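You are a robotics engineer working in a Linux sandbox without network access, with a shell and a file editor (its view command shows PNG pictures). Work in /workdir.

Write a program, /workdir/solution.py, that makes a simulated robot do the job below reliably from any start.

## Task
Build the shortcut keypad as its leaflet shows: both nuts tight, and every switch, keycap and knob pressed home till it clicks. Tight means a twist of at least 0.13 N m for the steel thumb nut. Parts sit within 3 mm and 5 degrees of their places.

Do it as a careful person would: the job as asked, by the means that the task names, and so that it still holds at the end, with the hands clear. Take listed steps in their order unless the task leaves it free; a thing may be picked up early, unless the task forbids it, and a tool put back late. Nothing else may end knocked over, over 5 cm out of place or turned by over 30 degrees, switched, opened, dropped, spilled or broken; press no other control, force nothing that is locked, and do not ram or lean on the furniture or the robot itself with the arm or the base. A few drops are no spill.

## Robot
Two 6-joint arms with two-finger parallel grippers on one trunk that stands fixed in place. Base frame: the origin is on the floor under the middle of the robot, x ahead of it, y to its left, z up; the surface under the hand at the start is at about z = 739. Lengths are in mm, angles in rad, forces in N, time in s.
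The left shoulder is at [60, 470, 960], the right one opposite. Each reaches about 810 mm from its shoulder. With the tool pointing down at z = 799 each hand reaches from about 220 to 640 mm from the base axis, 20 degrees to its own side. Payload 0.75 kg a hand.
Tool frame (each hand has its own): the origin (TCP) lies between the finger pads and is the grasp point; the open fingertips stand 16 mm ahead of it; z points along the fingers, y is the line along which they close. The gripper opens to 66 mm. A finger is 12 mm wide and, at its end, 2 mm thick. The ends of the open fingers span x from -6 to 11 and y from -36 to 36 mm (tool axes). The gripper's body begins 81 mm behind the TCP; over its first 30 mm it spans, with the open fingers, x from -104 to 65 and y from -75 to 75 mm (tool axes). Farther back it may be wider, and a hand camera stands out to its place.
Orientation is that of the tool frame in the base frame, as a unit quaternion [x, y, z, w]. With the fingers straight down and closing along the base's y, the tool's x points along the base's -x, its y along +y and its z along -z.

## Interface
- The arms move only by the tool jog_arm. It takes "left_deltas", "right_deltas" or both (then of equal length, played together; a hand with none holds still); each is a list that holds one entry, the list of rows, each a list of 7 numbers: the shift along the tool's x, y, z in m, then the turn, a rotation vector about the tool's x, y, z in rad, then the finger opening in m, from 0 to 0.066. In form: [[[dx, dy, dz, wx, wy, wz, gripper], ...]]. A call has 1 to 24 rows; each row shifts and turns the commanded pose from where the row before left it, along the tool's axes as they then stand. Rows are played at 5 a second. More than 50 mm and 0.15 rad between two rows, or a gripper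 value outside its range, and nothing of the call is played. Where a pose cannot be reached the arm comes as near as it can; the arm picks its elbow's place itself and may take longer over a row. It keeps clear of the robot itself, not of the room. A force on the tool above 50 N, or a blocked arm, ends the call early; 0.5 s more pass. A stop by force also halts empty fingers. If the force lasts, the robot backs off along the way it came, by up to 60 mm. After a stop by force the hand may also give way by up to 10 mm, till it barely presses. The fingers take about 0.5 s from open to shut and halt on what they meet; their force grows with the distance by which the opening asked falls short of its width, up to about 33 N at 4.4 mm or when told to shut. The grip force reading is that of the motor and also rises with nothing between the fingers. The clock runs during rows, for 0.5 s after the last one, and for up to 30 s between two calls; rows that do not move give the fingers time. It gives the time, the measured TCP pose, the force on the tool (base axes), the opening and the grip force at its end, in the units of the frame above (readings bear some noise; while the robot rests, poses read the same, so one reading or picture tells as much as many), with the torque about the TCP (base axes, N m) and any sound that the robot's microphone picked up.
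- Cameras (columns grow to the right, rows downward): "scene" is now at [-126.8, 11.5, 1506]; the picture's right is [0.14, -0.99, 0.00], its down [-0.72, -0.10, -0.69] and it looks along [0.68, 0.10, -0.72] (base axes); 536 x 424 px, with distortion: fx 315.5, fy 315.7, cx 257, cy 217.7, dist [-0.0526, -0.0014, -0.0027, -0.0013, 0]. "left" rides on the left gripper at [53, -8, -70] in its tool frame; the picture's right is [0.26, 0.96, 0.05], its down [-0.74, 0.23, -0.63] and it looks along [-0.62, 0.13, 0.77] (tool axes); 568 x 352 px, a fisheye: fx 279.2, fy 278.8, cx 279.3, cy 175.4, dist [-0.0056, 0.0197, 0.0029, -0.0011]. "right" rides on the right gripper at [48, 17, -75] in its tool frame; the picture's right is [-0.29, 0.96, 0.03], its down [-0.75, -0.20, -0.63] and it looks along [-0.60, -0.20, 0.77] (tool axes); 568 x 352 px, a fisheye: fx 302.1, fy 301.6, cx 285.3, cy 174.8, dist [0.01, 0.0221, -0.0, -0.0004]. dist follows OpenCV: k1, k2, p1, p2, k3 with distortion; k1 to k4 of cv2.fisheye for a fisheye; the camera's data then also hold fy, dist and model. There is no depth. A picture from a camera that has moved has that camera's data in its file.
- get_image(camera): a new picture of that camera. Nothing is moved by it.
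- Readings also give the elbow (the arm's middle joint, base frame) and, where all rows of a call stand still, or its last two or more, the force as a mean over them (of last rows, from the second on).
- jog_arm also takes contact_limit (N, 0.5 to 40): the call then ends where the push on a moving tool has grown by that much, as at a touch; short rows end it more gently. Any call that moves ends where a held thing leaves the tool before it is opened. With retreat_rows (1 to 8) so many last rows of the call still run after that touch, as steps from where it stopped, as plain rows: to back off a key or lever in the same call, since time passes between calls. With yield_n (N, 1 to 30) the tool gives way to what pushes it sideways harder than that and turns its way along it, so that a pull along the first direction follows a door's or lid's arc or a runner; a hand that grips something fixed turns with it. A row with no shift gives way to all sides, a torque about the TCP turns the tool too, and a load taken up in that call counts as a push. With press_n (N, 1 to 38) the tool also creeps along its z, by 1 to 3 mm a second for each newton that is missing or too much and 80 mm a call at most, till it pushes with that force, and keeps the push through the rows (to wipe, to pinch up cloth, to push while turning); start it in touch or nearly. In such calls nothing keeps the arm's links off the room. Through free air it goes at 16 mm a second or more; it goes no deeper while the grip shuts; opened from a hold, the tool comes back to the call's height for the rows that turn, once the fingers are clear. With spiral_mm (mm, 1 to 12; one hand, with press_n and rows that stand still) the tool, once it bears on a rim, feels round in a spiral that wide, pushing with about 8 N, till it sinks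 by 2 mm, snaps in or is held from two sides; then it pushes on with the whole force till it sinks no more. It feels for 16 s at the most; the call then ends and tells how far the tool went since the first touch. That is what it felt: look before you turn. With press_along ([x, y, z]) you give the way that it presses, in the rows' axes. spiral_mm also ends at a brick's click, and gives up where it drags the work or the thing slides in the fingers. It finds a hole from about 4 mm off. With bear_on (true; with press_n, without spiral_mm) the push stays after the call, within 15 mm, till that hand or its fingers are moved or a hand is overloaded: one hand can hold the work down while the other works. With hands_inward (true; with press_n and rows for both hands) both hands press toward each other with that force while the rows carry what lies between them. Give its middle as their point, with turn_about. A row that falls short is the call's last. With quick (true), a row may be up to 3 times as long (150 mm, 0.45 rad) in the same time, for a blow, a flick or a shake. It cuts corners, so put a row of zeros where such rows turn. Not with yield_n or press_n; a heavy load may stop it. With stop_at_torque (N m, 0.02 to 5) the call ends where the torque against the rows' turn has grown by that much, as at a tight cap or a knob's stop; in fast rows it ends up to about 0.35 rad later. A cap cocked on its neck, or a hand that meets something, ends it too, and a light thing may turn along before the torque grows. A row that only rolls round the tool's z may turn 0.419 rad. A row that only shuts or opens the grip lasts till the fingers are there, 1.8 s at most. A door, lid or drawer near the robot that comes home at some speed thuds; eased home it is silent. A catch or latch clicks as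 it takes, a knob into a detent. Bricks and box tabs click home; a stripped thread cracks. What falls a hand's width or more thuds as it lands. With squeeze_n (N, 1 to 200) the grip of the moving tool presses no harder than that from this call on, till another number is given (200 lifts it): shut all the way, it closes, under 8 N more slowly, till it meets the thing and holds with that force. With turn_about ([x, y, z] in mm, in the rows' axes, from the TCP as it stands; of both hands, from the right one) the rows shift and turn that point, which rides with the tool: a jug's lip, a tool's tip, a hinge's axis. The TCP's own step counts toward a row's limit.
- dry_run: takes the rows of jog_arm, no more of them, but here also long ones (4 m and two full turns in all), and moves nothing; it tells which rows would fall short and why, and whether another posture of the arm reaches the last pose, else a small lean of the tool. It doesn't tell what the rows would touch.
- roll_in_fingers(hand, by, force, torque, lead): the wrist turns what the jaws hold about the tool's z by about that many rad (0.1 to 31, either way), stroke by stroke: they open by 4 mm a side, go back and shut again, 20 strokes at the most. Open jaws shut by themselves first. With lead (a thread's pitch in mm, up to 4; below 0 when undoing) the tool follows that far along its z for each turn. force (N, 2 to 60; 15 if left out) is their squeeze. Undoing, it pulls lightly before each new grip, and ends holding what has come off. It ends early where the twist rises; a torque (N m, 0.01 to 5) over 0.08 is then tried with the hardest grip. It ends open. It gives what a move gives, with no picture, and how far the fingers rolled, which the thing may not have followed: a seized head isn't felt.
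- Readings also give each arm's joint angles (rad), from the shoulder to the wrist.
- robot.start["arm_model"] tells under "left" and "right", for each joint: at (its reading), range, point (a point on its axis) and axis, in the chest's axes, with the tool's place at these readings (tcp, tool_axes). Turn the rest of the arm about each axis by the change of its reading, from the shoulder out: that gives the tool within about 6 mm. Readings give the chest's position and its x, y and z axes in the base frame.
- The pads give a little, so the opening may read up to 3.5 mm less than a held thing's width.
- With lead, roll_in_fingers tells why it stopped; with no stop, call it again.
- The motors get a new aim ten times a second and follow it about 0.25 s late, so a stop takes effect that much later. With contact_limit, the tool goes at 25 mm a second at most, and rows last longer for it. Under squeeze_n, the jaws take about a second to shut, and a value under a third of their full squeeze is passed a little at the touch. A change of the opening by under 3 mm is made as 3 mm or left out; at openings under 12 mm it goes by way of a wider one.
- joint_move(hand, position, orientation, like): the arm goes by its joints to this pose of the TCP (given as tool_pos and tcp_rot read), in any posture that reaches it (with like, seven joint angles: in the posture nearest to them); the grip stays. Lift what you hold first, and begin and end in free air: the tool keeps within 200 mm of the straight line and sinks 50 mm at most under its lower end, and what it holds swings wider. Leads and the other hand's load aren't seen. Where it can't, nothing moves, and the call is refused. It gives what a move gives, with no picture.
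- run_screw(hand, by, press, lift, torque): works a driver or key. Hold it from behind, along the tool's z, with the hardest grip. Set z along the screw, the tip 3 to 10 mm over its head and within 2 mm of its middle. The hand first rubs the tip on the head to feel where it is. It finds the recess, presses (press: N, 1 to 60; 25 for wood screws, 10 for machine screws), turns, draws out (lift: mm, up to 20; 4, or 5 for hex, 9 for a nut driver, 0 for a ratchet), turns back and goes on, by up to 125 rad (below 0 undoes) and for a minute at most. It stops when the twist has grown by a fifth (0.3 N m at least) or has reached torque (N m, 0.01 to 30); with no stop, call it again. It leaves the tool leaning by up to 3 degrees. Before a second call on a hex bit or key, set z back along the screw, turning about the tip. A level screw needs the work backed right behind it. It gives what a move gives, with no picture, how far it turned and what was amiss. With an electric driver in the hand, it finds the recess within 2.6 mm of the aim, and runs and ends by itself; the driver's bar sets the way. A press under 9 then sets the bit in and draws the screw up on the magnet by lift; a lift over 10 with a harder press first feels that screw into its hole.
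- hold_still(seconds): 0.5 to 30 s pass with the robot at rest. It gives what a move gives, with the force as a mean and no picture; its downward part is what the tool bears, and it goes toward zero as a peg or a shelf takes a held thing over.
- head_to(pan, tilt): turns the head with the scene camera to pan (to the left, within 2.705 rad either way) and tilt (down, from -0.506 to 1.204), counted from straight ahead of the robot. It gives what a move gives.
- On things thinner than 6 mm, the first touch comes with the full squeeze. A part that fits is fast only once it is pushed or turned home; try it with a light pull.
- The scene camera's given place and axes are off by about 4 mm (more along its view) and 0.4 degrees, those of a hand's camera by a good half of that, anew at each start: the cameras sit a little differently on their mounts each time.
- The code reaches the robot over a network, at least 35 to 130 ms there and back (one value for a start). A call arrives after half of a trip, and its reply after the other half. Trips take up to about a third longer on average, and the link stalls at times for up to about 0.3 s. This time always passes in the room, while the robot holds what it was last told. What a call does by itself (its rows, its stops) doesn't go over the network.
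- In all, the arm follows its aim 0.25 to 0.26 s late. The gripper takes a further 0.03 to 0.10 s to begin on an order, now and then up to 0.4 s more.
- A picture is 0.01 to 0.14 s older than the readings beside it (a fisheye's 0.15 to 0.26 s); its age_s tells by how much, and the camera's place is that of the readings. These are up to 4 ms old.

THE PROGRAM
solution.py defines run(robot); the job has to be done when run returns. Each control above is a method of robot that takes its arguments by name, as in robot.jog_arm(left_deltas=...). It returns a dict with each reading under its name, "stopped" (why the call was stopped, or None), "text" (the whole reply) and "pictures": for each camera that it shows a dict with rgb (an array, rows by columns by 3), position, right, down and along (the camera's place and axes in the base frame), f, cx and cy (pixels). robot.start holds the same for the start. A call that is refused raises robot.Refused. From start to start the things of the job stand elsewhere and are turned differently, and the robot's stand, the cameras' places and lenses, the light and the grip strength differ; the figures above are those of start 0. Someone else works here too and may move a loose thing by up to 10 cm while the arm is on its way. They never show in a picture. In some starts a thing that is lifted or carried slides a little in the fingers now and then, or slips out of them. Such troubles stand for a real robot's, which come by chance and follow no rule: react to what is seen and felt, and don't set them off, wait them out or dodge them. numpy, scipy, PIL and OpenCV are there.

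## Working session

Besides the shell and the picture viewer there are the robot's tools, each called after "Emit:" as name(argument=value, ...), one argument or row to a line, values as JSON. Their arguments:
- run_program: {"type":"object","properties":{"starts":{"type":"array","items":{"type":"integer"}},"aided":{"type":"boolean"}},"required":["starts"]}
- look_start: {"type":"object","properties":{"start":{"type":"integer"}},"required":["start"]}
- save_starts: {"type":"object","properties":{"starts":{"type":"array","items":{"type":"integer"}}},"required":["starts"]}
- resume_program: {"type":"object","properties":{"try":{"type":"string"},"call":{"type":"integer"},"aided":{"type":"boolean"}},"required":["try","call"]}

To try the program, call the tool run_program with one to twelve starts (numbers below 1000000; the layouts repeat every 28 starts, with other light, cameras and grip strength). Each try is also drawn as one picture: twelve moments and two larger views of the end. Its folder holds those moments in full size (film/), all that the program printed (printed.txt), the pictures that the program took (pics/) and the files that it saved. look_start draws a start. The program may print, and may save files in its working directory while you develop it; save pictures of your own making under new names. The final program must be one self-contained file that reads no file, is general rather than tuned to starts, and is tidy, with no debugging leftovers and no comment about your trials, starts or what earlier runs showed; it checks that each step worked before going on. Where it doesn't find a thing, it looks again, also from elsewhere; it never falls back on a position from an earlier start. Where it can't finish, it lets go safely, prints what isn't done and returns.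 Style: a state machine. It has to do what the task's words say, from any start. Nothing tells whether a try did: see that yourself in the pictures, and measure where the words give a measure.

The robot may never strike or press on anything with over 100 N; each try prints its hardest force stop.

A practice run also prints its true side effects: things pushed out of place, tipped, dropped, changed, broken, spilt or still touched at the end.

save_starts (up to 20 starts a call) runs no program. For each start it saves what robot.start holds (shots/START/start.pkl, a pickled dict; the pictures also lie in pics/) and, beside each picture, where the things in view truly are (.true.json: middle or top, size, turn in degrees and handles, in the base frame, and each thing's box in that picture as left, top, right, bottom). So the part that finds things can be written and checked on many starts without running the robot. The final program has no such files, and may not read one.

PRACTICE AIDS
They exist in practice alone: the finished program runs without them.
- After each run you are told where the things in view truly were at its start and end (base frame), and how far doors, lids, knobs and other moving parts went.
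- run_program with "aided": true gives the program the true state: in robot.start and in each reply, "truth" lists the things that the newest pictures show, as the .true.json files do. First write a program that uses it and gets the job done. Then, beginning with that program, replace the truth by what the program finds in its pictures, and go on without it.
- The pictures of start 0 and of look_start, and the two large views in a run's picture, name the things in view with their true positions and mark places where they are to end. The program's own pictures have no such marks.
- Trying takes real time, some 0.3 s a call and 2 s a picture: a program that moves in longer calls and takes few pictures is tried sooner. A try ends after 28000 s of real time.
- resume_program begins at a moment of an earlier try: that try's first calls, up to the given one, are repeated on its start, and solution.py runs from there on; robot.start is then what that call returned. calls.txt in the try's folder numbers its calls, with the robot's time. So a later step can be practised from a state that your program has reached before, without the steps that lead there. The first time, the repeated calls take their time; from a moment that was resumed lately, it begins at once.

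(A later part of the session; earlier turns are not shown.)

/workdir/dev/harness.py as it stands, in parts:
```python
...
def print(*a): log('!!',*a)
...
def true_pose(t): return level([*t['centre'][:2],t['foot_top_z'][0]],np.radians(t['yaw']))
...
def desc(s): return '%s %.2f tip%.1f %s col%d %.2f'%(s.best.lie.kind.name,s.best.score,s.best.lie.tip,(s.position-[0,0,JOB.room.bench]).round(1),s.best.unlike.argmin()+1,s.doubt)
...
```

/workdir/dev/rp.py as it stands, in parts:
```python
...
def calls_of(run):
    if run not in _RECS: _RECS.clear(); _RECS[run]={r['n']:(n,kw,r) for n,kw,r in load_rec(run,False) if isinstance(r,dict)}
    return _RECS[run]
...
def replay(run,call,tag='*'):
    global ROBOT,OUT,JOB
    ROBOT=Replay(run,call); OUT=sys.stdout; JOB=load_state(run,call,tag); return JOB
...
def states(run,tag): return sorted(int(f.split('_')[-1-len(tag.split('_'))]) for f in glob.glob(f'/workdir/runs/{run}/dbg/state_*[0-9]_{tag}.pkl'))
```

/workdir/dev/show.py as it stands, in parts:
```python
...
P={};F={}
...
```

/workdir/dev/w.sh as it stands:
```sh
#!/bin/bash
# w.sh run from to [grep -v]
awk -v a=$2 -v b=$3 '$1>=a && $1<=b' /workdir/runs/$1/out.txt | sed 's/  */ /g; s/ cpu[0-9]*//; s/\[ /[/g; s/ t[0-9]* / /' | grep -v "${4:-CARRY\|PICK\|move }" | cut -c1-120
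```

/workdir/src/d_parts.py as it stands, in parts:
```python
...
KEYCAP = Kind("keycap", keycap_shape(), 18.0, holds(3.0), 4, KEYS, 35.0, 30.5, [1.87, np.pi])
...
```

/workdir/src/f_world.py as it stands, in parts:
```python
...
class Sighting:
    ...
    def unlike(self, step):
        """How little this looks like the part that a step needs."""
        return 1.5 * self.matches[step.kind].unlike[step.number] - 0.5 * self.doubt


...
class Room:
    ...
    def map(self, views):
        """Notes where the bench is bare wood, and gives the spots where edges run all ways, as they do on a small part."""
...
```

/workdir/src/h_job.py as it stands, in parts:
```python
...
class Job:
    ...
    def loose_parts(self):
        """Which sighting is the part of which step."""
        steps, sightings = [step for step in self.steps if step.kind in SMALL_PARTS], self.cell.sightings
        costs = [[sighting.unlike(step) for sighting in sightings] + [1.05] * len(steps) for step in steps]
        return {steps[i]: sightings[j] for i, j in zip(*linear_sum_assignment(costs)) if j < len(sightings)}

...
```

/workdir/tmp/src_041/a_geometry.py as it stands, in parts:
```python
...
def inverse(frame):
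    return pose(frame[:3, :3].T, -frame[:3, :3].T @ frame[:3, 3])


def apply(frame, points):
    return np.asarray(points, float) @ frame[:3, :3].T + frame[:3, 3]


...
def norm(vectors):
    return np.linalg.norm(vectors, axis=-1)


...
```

```bash
cd /workdir && dev/w.sh 043_start38 760 1100 'CARRY\|PICK\|move \|press\|FIND\|heard\|gap' | cut -c1-100
```

```text
762 fit keypad s0.57 v0.93 m3.6 [-1.9 -1.9 -0.8 -0.1 0.1 0.2]
762 fit keypad s0.47 v0.87 m1.5 [-0.8 -0.3 0.1 0. -0. 0.1]
762 sits [0.1 -0.2 17.9 -0. -0.8 -0.1] | orange ke 383 66 z18 yaw-91 tilt0
766 inspect switch 0.72 tip0.0 [529.8 328.8 2.2] col3 0.38
766 PLAN left direct lean 0.00 at [533. 330. 755.] hind 0.01
772 fit part s0.49 v1.00 m1.0 [-0.2 0. -0.4 -0. 0. -0. ]
778 at [1.3 -0.6 48.3 -0.3 1.3 -0.3] | yellow ke 382 40 z47 yaw180 tilt0
780 at [-0.9 0.9 30.4 -0.4 0.5 0.6] | yellow ke 384 42 z29 yaw-180 tilt2
780 SEAT switch 3
782 at [0.2 -0.8 22.8 -0.7 0.5 0.6] | yellow ke 382 41 z22 yaw180 tilt2
784 at [-1.6 -1.5 22.6 -0.4 0.9 0.4] | yellow ke 382 42 z22 yaw179 tilt2
786 at [0.2 -0. 22.5 0.1 0.4 0. ] | yellow ke 383 40 z22 yaw179 tilt2
788 at [0.8 -0.5 22.7 0.1 0.3 0.3] | yellow ke 383 40 z22 yaw179 tilt3
790 at [0.3 -1.1 22.9 0. 0.3 0. ] | yellow ke 382 40 z22 yaw179 tilt3
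792 fit keypad s0.58 v0.55 m3.2 [1.3 1. 0.2 -0. 0. -0. ]
792 at [-0.6 -1.5 23. -0.2 0.7 0.2] | yellow ke 383 39 z22 yaw178 tilt3
794 at [-0.8 -1.3 22.6 -0. 1.2 0.2] | yellow ke 384 38 z22 yaw178 tilt2
796 fit part s0.48 v0.59 m0.9 [0.2 0.1 -0.1 -0.8 -0.1 0.1]
796 at [-0.9 0.2 19. -0.7 1.1 0.2] | yellow ke 385 39 z18 yaw178 tilt2
796 PRESS switch 3
800 CHECK switch 3
804 fit keypad s0.62 v0.82 m2.6 [-1.2 -1.4 -0.3 -0.1 0. -0.2]
804 fit keypad s0.49 v0.92 m1.0 [-0.4 -0.3 0.1 0. 0. 0. ]
804 fit part s0.49 v1.00 m0.5 [-0.1 -0. -0.1 0.1 0.1 0. ]
804 sits [0.2 -0.4 17.4 -0.8 -0.4 -0.5] | yellow ke 383 41 z18 yaw178 tilt0
808 inspect switch 0.75 tip0.0 [452.9 242. -0.3] col4 0.26
808 PLAN left direct lean 0.00 at [453. 238. 753.] hind 0.00
820 fit part s0.44 v0.60 m1.5 [-0. 0.4 0.9 -0.7 -1.6 0.4]
820 at [0.8 -2. 47.4 -1.2 -1.5 0.3] | green key 381 17 z47 yaw-1 tilt2
822 fit part s0.39 v0.63 m1.6 [-0.3 0.2 -0.4 -0.8 0.2 0.8]
822 fit part s0.44 v0.64 m0.8 [-0. 0.2 -1.4 -1.8 1.2 1.8]
822 at [1.3 0.9 29.5 -2.2 1.1 2.1] | green key 384 16 z31 yaw-1 tilt2
822 SEAT switch 4
824 fit part s0.44 v0.68 m0.9 [-0.2 0. -0. 0.2 0.5 -0.7]
824 at [-0.5 -1. 20.7 -2.5 2. -0.7] | green key 382 18 z22 yaw-3 tilt3
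826 fit part s0.50 v0.66 m0.9 [-0.2 -0. 0. -0.3 0.5 -0.8]
826 at [-0.1 0.8 19.6 -2. 2.4 -1.1] | green key 384 17 z21 yaw-2 tilt2
827 PRESS switch 4
831 CHECK switch 4
835 fit keypad s0.62 v0.69 m3.0 [-1.7 -0.8 -0.3 -0. 0.1 -0.5]
835 sits [0.3 0. 16.9 -0.3 -1. -0.1] | green key 382 19 z18 yaw-2 tilt0
839 inspect switch 0.49 tip0.0 [637.2 433.5 1.2] col5 0.83
839 PLAN left direct lean 0.10 at [639. 434. 755.] hind 0.55
848 >> stopped in row 16 (left hand): the held thing left the tool; the commanded pose is now the me
848 !! switch 5: the left arm was stopped: stopped in row 16 (left hand): the held thing left the to
848 RECOVER switch 5
854 SURVEY switch 5
906 parts 12 of 31 missing [] worst 0.92 scale 0.981
910 inspect switch 0.83 tip1.8 [451.8 312.4 6.9] col5 0.16
910 PLAN left via [266. 139.] lean 0.70 at [450. 319. 757.] hind 1.29
918 SET_DOWN switch 5
929 inspect switch 0.71 tip0.0 [267.1 137.3 0.1] col5 0.44
929 !! SKIP switch 5
933 inspect switch 0.72 tip0.0 [403.7 369.8 6.4] col6 0.32
933 PLAN left direct lean -0.20 at [403. 377. 759.] hind 0.28
944 at [2. 5.7 43.2 0.3 0.1 0.2] | blue key 375 -26 z43 yaw-1 tilt1
946 at [-1.5 -0.1 32.5 -0.2 0.6 -0.1] | blue key 381 -29 z32 yaw-1 tilt1
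946 SEAT switch 6
948 at [1. 0.9 22.4 0.4 0.5 -0.1] | blue key 380 -27 z22 yaw-1 tilt1
950 at [1.9 0.7 22.5 0.3 0.6 -0.1] | blue key 381 -27 z22 yaw-2 tilt1
952 at [0.5 0.5 23.1 0.3 1.1 -0.1] | blue key 381 -28 z22 yaw-2 tilt1
954 fit part s0.50 v0.68 m0.4 [-0. -0.1 0.2 0.1 0.2 0. ]
954 at [2.4 0.6 23. 0.4 1.4 -0.1] | blue key 381 -27 z22 yaw-2 tilt0
956 at [1.6 1.2 22.8 0.2 2.2 -0.3] | blue key 381 -28 z22 yaw-2 tilt1
958 fit part s0.46 v0.69 m1.5 [-0.5 0.1 -0. -0.5 0.6 0.1]
958 at [-1. -0.6 22.3 -0.7 3.5 0.1] | blue key 383 -30 z21 yaw-1 tilt1
960 at [2.3 0.5 23.1 -0.5 3.3 0.1] | blue key 382 -28 z22 yaw-1 tilt1
962 fit part s0.47 v0.70 m1.2 [-0.4 0. 0.1 -0.1 0.2 0.1]
962 at [-1.1 -0.9 22.7 -1. 4.3 0.3] | blue key 383 -30 z21 yaw-1 tilt2
964 at [0.1 0.4 23.3 -0.9 4. -0.2] | blue key 382 -30 z22 yaw-1 tilt1
966 at [1.6 1.6 23. -0.4 4. 0. ] | blue key 381 -29 z22 yaw-1 tilt1
966 !! switch 6: it does not sink into its seat
966 RECOVER switch 6
969 SET_DOWN switch 6
979 inspect knob 0.33 tip1.6 [400.3 389.5 1.3] col1 1.15
979 RECOVER switch 6
985 SURVEY switch 6
1039 parts 11 of 37 missing [] worst 1.04 scale 0.981
1039 !! SKIP switch 6
1045 inspect switch 0.62 tip0.0 [189.2 -405. -6.5] col7 0.79
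1050 inspect switch 0.76 tip0.0 [259. 83.1 0.1] col7 0.32
1050 PLAN left direct lean -0.30 at [266. 88. 753.] hind 0.15
1063 at [2.2 4.3 45. -1.1 2.2 0.9] | white key 379 -52 z44 yaw-90 tilt9
1065 at [-0.4 -0.5 32.1 -0.6 0.8 0.4] | white key 384 -55 z31 yaw-91 tilt8
1065 SEAT switch 7
1067 at [0.6 0.6 22.4 -1. 1. 0. ] | white key 383 -55 z22 yaw-92 tilt7
1069 at [1.9 0.8 22.3 -1.5 1. -0.2] | white key 383 -54 z22 yaw-92 tilt7
1071 at [1. 0.4 22.1 -2.1 0.8 -0.3] | white key 384 -55 z22 yaw-92 tilt7
1073 at [1.5 1.2 22.5 -1.8 0.1 -0.2] | white key 382 -55 z22 yaw-92 tilt6
1076 at [1.7 -0.1 22.4 -2. 0.2 0.1] | white key 383 -54 z22 yaw-92 tilt6
1078 at [-0.7 0.6 20.1 -1.9 0.8 0.2] | white key 382 -57 z19 yaw-92 tilt6
1080 fit keypad s0.56 v0.56 m4.8 [-1.4 -1.8 0.2 0. -0. -0.6]
1080 at [-0.3 1.3 20.1 -1.1 0.1 0.3] | white key 379 -55 z19 yaw-92 tilt5
1083 at [-1. -1.6 21.8 -1.7 -0.1 0.2] | white key 381 -55 z21 yaw-92 tilt5
1085 at [1. -0.5 22. -1.7 -0.5 0. ] | white key 380 -53 z22 yaw-93 tilt5
1087 fit keypad s0.62 v0.55 m3.7 [-0.2 -1.5 -0. 0. 0. -0.7]
1087 at [1.9 1.6 22.2 -0.5 -0.8 0.7] | white key 376 -52 z22 yaw-93 tilt4
1090 at [1.2 -0.5 22. -1.5 -0.5 0. ] | white key 378 -54 z22 yaw-93 tilt4
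1092 fit keypad s0.62 v0.53 m3.7 [0. -1.6 0. 0. 0. -0.6]
1092 at [2. 1.6 22.1 -0.2 -0.7 0.8] | white key 374 -53 z22 yaw-93 tilt3
1095 fit part s0.48 v0.64 m1.6 [-0.3 -0.3 -0.1 0.5 -0.2 -0.8]
1095 at [1. -0.1 23. 0.1 -0.4 -0.8] | white key 375 -54 z22 yaw-95 tilt4
1097 at [0.9 0.1 22.9 0.9 -0.1 -0.4] | white key 375 -55 z22 yaw-94 tilt5
1097 !! switch 7: it does not sink into its seat
1097 RECOVER switch 7
1100 SET_DOWN switch 7
```

```bash
cd /workdir && python3 dev/show.py 043_start38 4 2.4 284,255,90,70 782 948 952 964 1054 1056 1058 1067; cat > dev/to.py <<'E'
# true offset of the held part from its place vs estimate
exec(open('/workdir/dev/rp.py').read())
run,name,x,y=sys.argv[1],sys.argv[2],float(sys.argv[3]),float(sys.argv[4]); a,b=map(int,sys.argv[5].split('-')); C=calls_of(run)
for n in range(a,b+1):
    T=C[n][2].get('truth') or []
    B=[t for t in T if 'switch plate' in t['name']]; P=[t for t in T if name in t['name']]
    if B and P and C[n][0]=='get_image':
        s=max(B[0]['size'])/224; builtins.print(n,(apply(inverse(true_pose(B[0])),P[0]['centre'])[:2]-s*np.array([x,y])).round(1),P[0]['yaw']-B[0]['yaw'],end='; ')
E
python3 dev/to.py 043_start38 'blue key s' 48 -16 946-966
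```

```text
[782, 948, 952, 964, 1054, 1056, 1067]
946 [ 1.1 -0.4] 90.0; 948 [-1.8 -1.5] 90.0; 950 [-1.9 -0.5] 89.0; 952 [-1.8 -1.5] 89.0; 954 [-2.8 -1.5] 89.0; 956 [-2.8 -1.5] 89.0; 958 [-0.9  0.5] 90.0; 960 [-2.9 -0.5] 90.0; 962 [-0.9  0.5] 90.0; 964 [-0.9 -0.5] 90.0; 966 [-2.8 -2.5] 90.0; 
```

View /workdir/tmp/m.png

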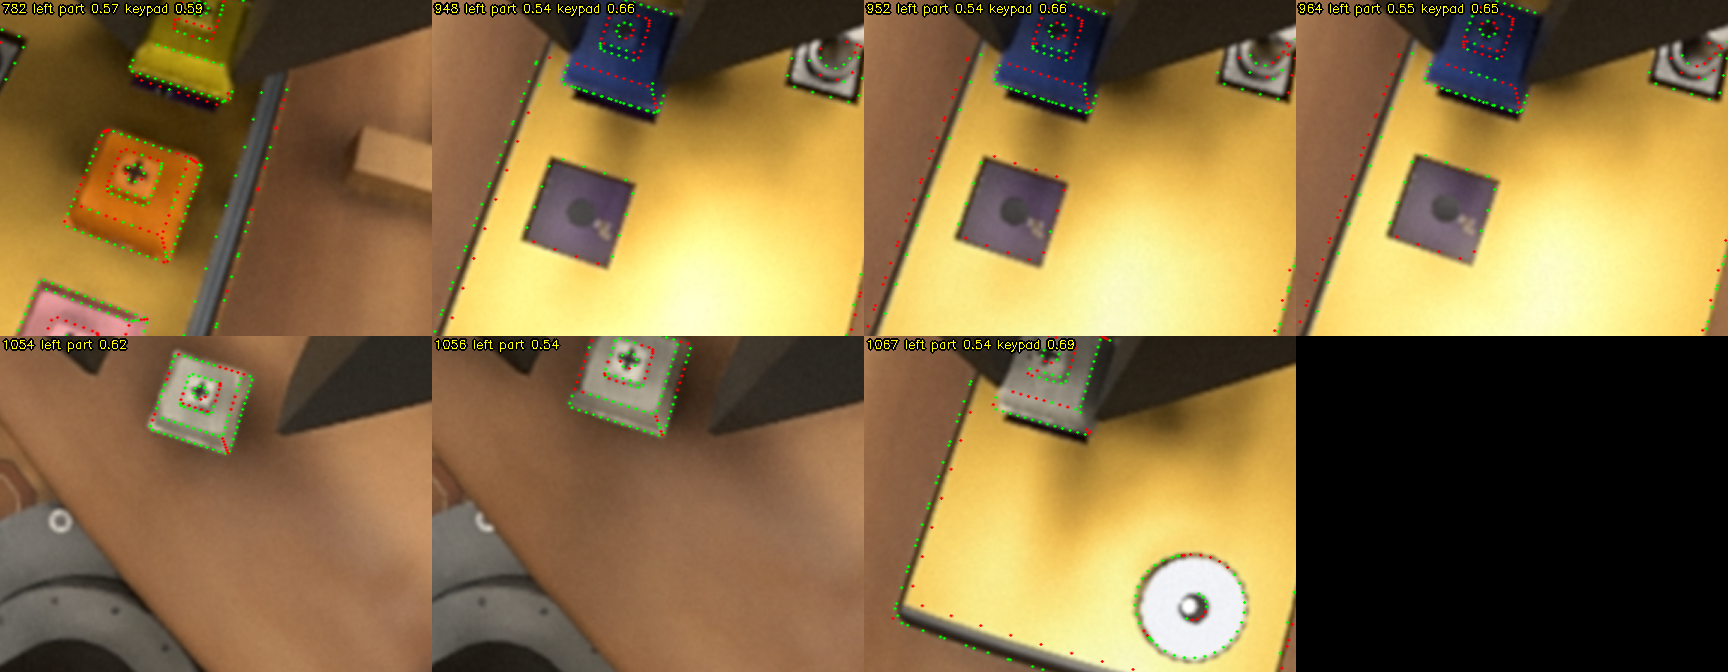

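```bash
cd /workdir && dev/w.sh 043_start38 1186 1200 | cut -c1-100; python3 - <<'E'
exec(open('/workdir/dev/rp.py').read())
for n,tag in ((1186,'CHOOSE'),(states('043_start38','PLAN')[-1],'PLAN')):
    j=replay('043_start38',n,tag); L=j.loose_parts()
    for s in j.cell.sightings:
        if norm(s.position[:2]-[399,-188])<20 or s.matches[KEYCAP].unlike[0]<0.9: builtins.print(desc(s),s.matches[KEYCAP].unlike,'br %d'%s.best.brightness,[str(k) for k in L if L[k] is s])
for a,p in j.cell.palettes.items(): builtins.print(a.side,p.paper,p.keys[[0,4,6]].ravel())
E
dev/w.sh 043_start41 1372 1570 'CARRY\|PICK\|move \|press\|FIND\|heard\|gap\|fit\| at .* 3[89]\.' | cut -c1-100
```

```text
1186 fit keypad s0.49 v0.58 m0.9 [0.6 0. 0. 0. -0. 0. ]
1186 sits [0.4 -0.1 17.2 -0.4 0.1 0.4] | white key 376 -55 z18 yaw-4 tilt0
1186 FIND keycap 1
1190 inspect keycap 0.59 tip0.0 [396.5 -189.1 1.3] col1 1.04
1195 inspect keycap 0.75 tip0.0 [261.3 1.7 0.8] col1 0.41
1195 PLAN left direct lean -0.10 at [266. -1. 748.] hind 0.00
keycap 0.77 tip0.0 [259.9   2.3  -1. ] col1 0.36 [0.36 0.77 1.15 1.89 0.5  1.79 1.12] br 154 ['keycap 5']
keycap 0.70 tip0.0 [ 584.6 -159.6   -1. ] col5 0.49 [0.65 0.55 0.95 1.82 0.49 2.06 1.22] br 179 ['keycap 2']
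keycap 0.82 tip0.0 [ 398.  -189.3    1. ] col1 0.57 [0.57 1.1  1.37 1.66 0.9  1.21 0.78] br 185 ['keycap 1']
keycap 0.70 tip0.0 [ 584.6 -159.6   -1. ] col5 0.49 [0.65 0.55 0.95 1.82 0.49 2.06 1.22] br 179 ['keycap 5']
keycap 0.59 tip0.0 [ 396.5 -189.1    1.3] col1 1.04 [1.04 1.58 1.86 2.17 1.37 1.7  1.28] br 188 []
keycap 0.75 tip0.0 [261.3   1.7   0.8] col1 0.41 [0.41 0.81 1.18 1.93 0.54 1.83 1.16] br 143 ['keycap 1']
right [242.55 241.14 199.62] [ 0.82 -0.09  0.26  0.94  0.14  0.54  0.06  0.05  0.03]
left [253.73 242.99 207.92] [0.85 0.01 0.29 0.93 0.21 0.56 0.07 0.06 0.04]
1372 sits [0.3 -0.6 30.5 0.7 -0.4 -0.2] | pink keyc 340 -42 z32 yaw-108 tilt0
1376 inspect knob 0.81 tip0.0 [373.9 -208.4 0.6] col1 0.12
1376 PLAN right direct lean 0.20 at [374. -208. 754.] hind 0.00
1386 at [1. -0.6 62.9 0.4 0.7 0.1] None
1388 at [-0.1 -0.2 47.1 0.1 0.5 -0.1] None
1388 SEAT knob 1
1392 at [-0.2 -0. 37.9 1. 0.9 -0.2] None
1393 PRESS knob 1
1400 CHECK knob 1
1404 sits [0. -0. 26.3 0. 0. 0. ] None
1404 !! knob 1: it does not sit at its place
1404 RECOVER knob 1
1415 inspect knob 0.94 tip0.0 [702.5 268.6 -1.9] col1 0.77
1415 PLAN left direct lean -0.50 at [693. 274. 748.] hind 0.13
1430 at [0.4 1.8 64.3 2.9 -1.6 0.1] None
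1432 at [0.5 -0.7 46.5 0.6 -0.3 -0.4] None
1432 SEAT knob 1
1434 at [0.2 -0.7 40.2 1.8 0.6 0.1] None
1452 !! knob 1: it does not sink into its seat
1452 RECOVER knob 1
1455 SET_DOWN knob 1
1467 inspect knob 0.91 tip0.0 [703.4 268.4 -1.9] col1 0.85
1467 RECOVER knob 1
1477 inspect knob 0.87 tip0.0 [703. 268.7 -1.7] col1 0.90
1477 PLAN left direct lean 0.60 at [698. 271. 752.] hind 0.16
1489 at [0.2 0.9 64.9 -0.1 0.8 -0.1] None
1491 at [0.4 0.3 46.6 -0.1 0.2 -0.1] None
1491 SEAT knob 1
1495 at [-0.7 0.1 33.3 0. 0.3 -0.3] None
1495 PRESS knob 1
1502 CHECK knob 1
1506 sits [-0.1 0.7 27.9 1.9 -1.1 -0.1] None
1506 PUSH_HOME knob 1
1515 CHECK knob 1
1519 sits [-0.3 0.1 27.8 -0.5 0.5 -0. ] None
1519 SURVEY knob 2
```

```bash
cd /workdir && cat > dev/stack.py <<'E'
import cv2,numpy as np,sys
I=[cv2.imread('/workdir/tmp/'+f) for f in sys.argv[1:]]; w=max(a.shape[1] for a in I)
cv2.imwrite('/workdir/tmp/m.png',np.vstack([np.pad(x,((0,0),(0,w-x.shape[1]),(0,0))) for x in I]))
E
python3 dev/show.py 043_start38 4 1.6 284,260,110,70 1188 1190 1193 1195; cp tmp/m.png tmp/m1.png; python3 dev/show.py 043_start41 4 1.6 284,250,110,80 1392 1402 1404 1415; python3 dev/stack.py m1.png m.png
```

```text
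[1188, 1190, 1193, 1195]
[1392, 1402, 1404, 1415]
```

View /workdir/tmp/m.png

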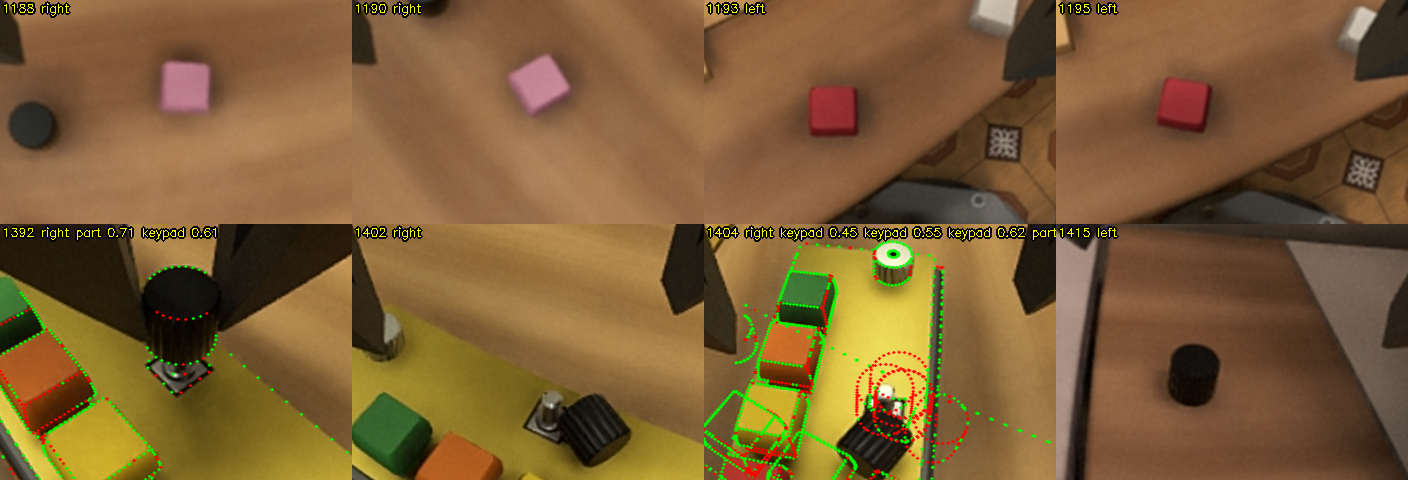

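```bash
cd /workdir && cp -r src tmp/src_043 && cat dev/ed.py dev/svt.py dev/sv.py dev/cases.py dev/cs.py dev/cls.py | cut -c1-260; ls tmp/*.pkl | tr '\n' ' '
```

```text
def sub(p,*pairs):
    import glob
    p=glob.glob('/workdir/src/'+p+'*')[0] if '/' not in p else p
    s=open(p).read()
    for a,b in zip(pairs[::2],pairs[1::2]):
        assert a in s,(p,a); s=s.replace(a,b)
    open(p,'w').write(s)
def block(p,start,end,new):
    import glob
    p=glob.glob('/workdir/src/'+p+'*')[0]
    s=open(p).read(); a=s.index(start); b=s.index(end,a+1); open(p,'w').write(s[:a]+new+s[b:])
exec(open('/workdir/dev/cs.py').read())
from multiprocessing import Pool
cv2.setNumThreads(1)
def one(s):
    d=pickle.load(open(f'/workdir/tmp/sv_{s}.pkl','rb')); views=[FV(v) for v in d['views']]; t0=time.time()
    for k,e in d['pal'].items(): p=d['pal'][k]=Palette.__new__(Palette); p.__dict__.update(e)
    F=[]
    for g in sorted((Sighting(views,p,d['scale'],d['pal'],False) for p in d['spots']),key=lambda g:g.doubt):
        if g.doubt<1.05 and all(norm(g.position-o.position)>11 for o in F): F.append(g)
    j=Job.__new__(Job); j.steps=[Step(k,n) for k in SMALL_PARTS for n in range(len(k.places))]; j.cell=Fake(0); j.cell.sightings=F; L=j.loose_parts(); o=[]
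    for st,p in L.items():
        t=min(d['truth'],key=lambda t:norm((p.position-t[1])[:2])); ok=norm((p.position-t[1])[:2])<8
        o+=['%s(%.2f)'%(st,p.unlike(st))]*bool(p.unlike(st)>0.7)
    def crop(p):
        if p is None: return np.zeros((72,72,3),np.uint8)
        v=min((v for v in views if v.shows(v.pixels(apply(inverse(v.camera),circle(20,5)+p.position))[None]).all()),key=lambda v:norm(v.camera[:3,3]-p.position),default=views[0]); c=apply(inverse(v.camera),p.position+6*UP)
        return np.clip(v.flatten(pose(rot(swing_between(UP,unit(c))),c),(36,36),0.5)[0][:72,:72],0,255).astype(np.uint8)
    return np.hstack([crop(L.get(st)) for st in j.steps]+[crop(g) for g in ([g for g in F if g not in L.values()]+[None]*3)[:3]]),'%d %d/%d %s false %s %s %.0fs'%(s,len(L),len(F),' '.join(o),np.sort([g.doubt for g in F if g not in L.values()])[:3],[int(getattr
R=Pool(2).map(one,list(map(int,sys.argv[1:])) or range(28,41)); save('m.png',np.vstack([r[0] for r in R])); print('\n'.join(r[1] for r in R))
exec(open('/workdir/dev/off.py').read())
class _U(pickle.Unpickler):
    def persistent_load(s,p): return None if p[0]=='robot' else globals()[p[1]]
class Replay:
    def get_image(s,camera): return {'pictures':{camera:s.p}}
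def survey_of(s,run='03[58]',upto=None):
    d=rundir(f'{run}_start{s}'); st=sorted(int(f.split('_')[-1][:-4]) for f in glob.glob(d+'/state_*'))
    c=_U(open(f'{d}/state_{upto or st[-1]}.pkl','rb')).load(); c.robot=Replay(); rec=load_rec(os.path.basename(d)); views=[]
    for i,cam,p,l in pics(rec):
        if cam=='scene' or rec[i][2]['n']>(upto or 1e9): continue
        a=c.arms[cam=='right']; a.clicks=0; a.note(l); a.errors[a.DRIFT]=0; c.robot.p=p; v=c.look(a); v.n=rec[i][2]['n']; v.calib=v.n<=st[0]; views.append(v)
    T=truth_of([e for e in rec if isinstance(e[2],dict) and e[2]['n']<=(upto or 1e9)])
    return c,views,T
def small(T): return [t for t in T if any(w in t['name'] for w in ('key switch','keycap','knob','nut'))]
ALL=list(range(28,41))
# collects (views, spot, truth) cases from inspects of aided runs -> tmp/cases_<run>.pkl
exec(open('/workdir/dev/rp.py').read())
import re
def freeze(v): return dict(lens=v.lens,clear=np.packbits(v.clear),camera=v.camera,side=v.arm.side)
for run in sys.argv[1:]:
    out=[]; S=sorted((int(os.path.basename(f).split('_')[1]),f) for f in glob.glob(f'/workdir/runs/{run}/dbg/*')); T={}; m0=0
    for l in open(f'/workdir/runs/{run}/out.txt'):
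        if m:=re.match(r'(\d+) .*inspect .*?\[(.*?)\]',l):
            n=int(m[1]); k=next((s for s,_ in S if s>=n),None)
            if k is None: continue
            j=replay(run,k); C=ROBOT.C; P=np.array(m[2].split(),float); P[2]=j.room.bench
            ns=[i for i in range(n-6,n+1) if C[i][0]=='get_image'][-2:]
            t=[t for i in ns for t in C[i][2].get('truth') or [] if norm((t['centre']-P)[:2])<14]
            u=[t for f in glob.glob('/workdir/shots/%s/pics/*true.json'%run.split('start')[1]) for t in (lambda d:d if isinstance(d,list) else d['things'])(json.load(open(f))) if norm((t['centre']-P)[:2])<14]
            t=(t[::-1]+u+[None])[0]
            out.append(dict(run=run,n=n,views=[freeze(view_at(j,i)) for i in ns],spot=P,scale=j.keypad.scale,pal={a.side:vars(p) for a,p in j.cell.palettes.items()},name=t and t['name'],tilt=t and t['tilt'],yaw=t and t['yaw'],step=str(j.step)))
    pickle.dump(out,open(f'/workdir/tmp/cases_{run}.pkl','wb')); builtins.print(run,len(out),sum(c['name'] is None for c in out))
exec(open('/workdir/dev/off.py').read())
class FV(View):
    def __init__(s,d): View.__init__(s,d['lens']); s.clear=np.unpackbits(d['clear'])[:s.clear.size].reshape(s.clear.shape); s._c=d['camera']; s.arm=d['side']
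    camera=property(lambda s:s._c)
def cases(pat='*'):
    for f in sorted(glob.glob(f'/workdir/tmp/cases_{pat}.pkl')):
        for c in pickle.load(open(f,'rb')):
            c['views']=[FV(v) for v in c['views']]
            for k,d in c['pal'].items(): p=c['pal'][k]=Palette.__new__(Palette); p.__dict__.update(d)
            yield c
exec(open('/workdir/dev/cs.py').read())
import collections; R=collections.defaultdict(list); t0=time.time(); N=0
KN={'itch':SWITCH,'ycap':KEYCAP,' nut':NUT,'knob':KNOB}
for c in cases(*sys.argv[1:2]):
    s=Sighting(c['views'],c['spot'],c['scale'],c['pal'],True); N+=1; b=s.best; kind=c['name'] and KN.get(c['name'][-4:])
    ok=kind is b.lie.kind and abs(np.degrees(b.lie.tip)-c['tilt'])<12
    if ok: R[kind.name,round(b.lie.tip,1)].append((b.score,s.doubt,s.position[2]-c['spot'][2]))
    else: print(c['run'][-2:],c['n'],c['name'] or '?'+c['step'],c['tilt'],'->',b.lie.kind.name,'%.1f %.2f doubt %.2f'%(b.lie.tip,b.score,s.doubt))
for k,v in R.items(): v=np.array(v); print(k,len(v),'score',np.percentile(v[:,0],[0,50]),'doubt',np.percentile(v[:,1],[50,100]),'z',np.percentile(v[:,2],[10,50,90]))
print((time.time()-t0)/N)
tmp/cases_042_start29.pkl tmp/cases_042_start31.pkl tmp/cases_042_start32.pkl tmp/cases_042_start37.pkl tmp/fmask.pkl tmp/fr.pkl tmp/fviews.pkl tmp/leaf.pkl tmp/recog.pkl tmp/sv_28.pkl tmp/sv_29.pkl tmp/sv_30.pkl tmp/sv_31.pkl tmp/sv_32.pkl tmp/sv_33.pkl tmp/sv_34.pkl tmp/sv_35.pkl tmp/sv_36.pkl tmp/sv_37.pkl tmp/sv_38.pkl tmp/sv_39.pkl tmp/sv_40.pkl tmp/true0.pkl tmp/true1.pkl tmp/true5.pkl 
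```

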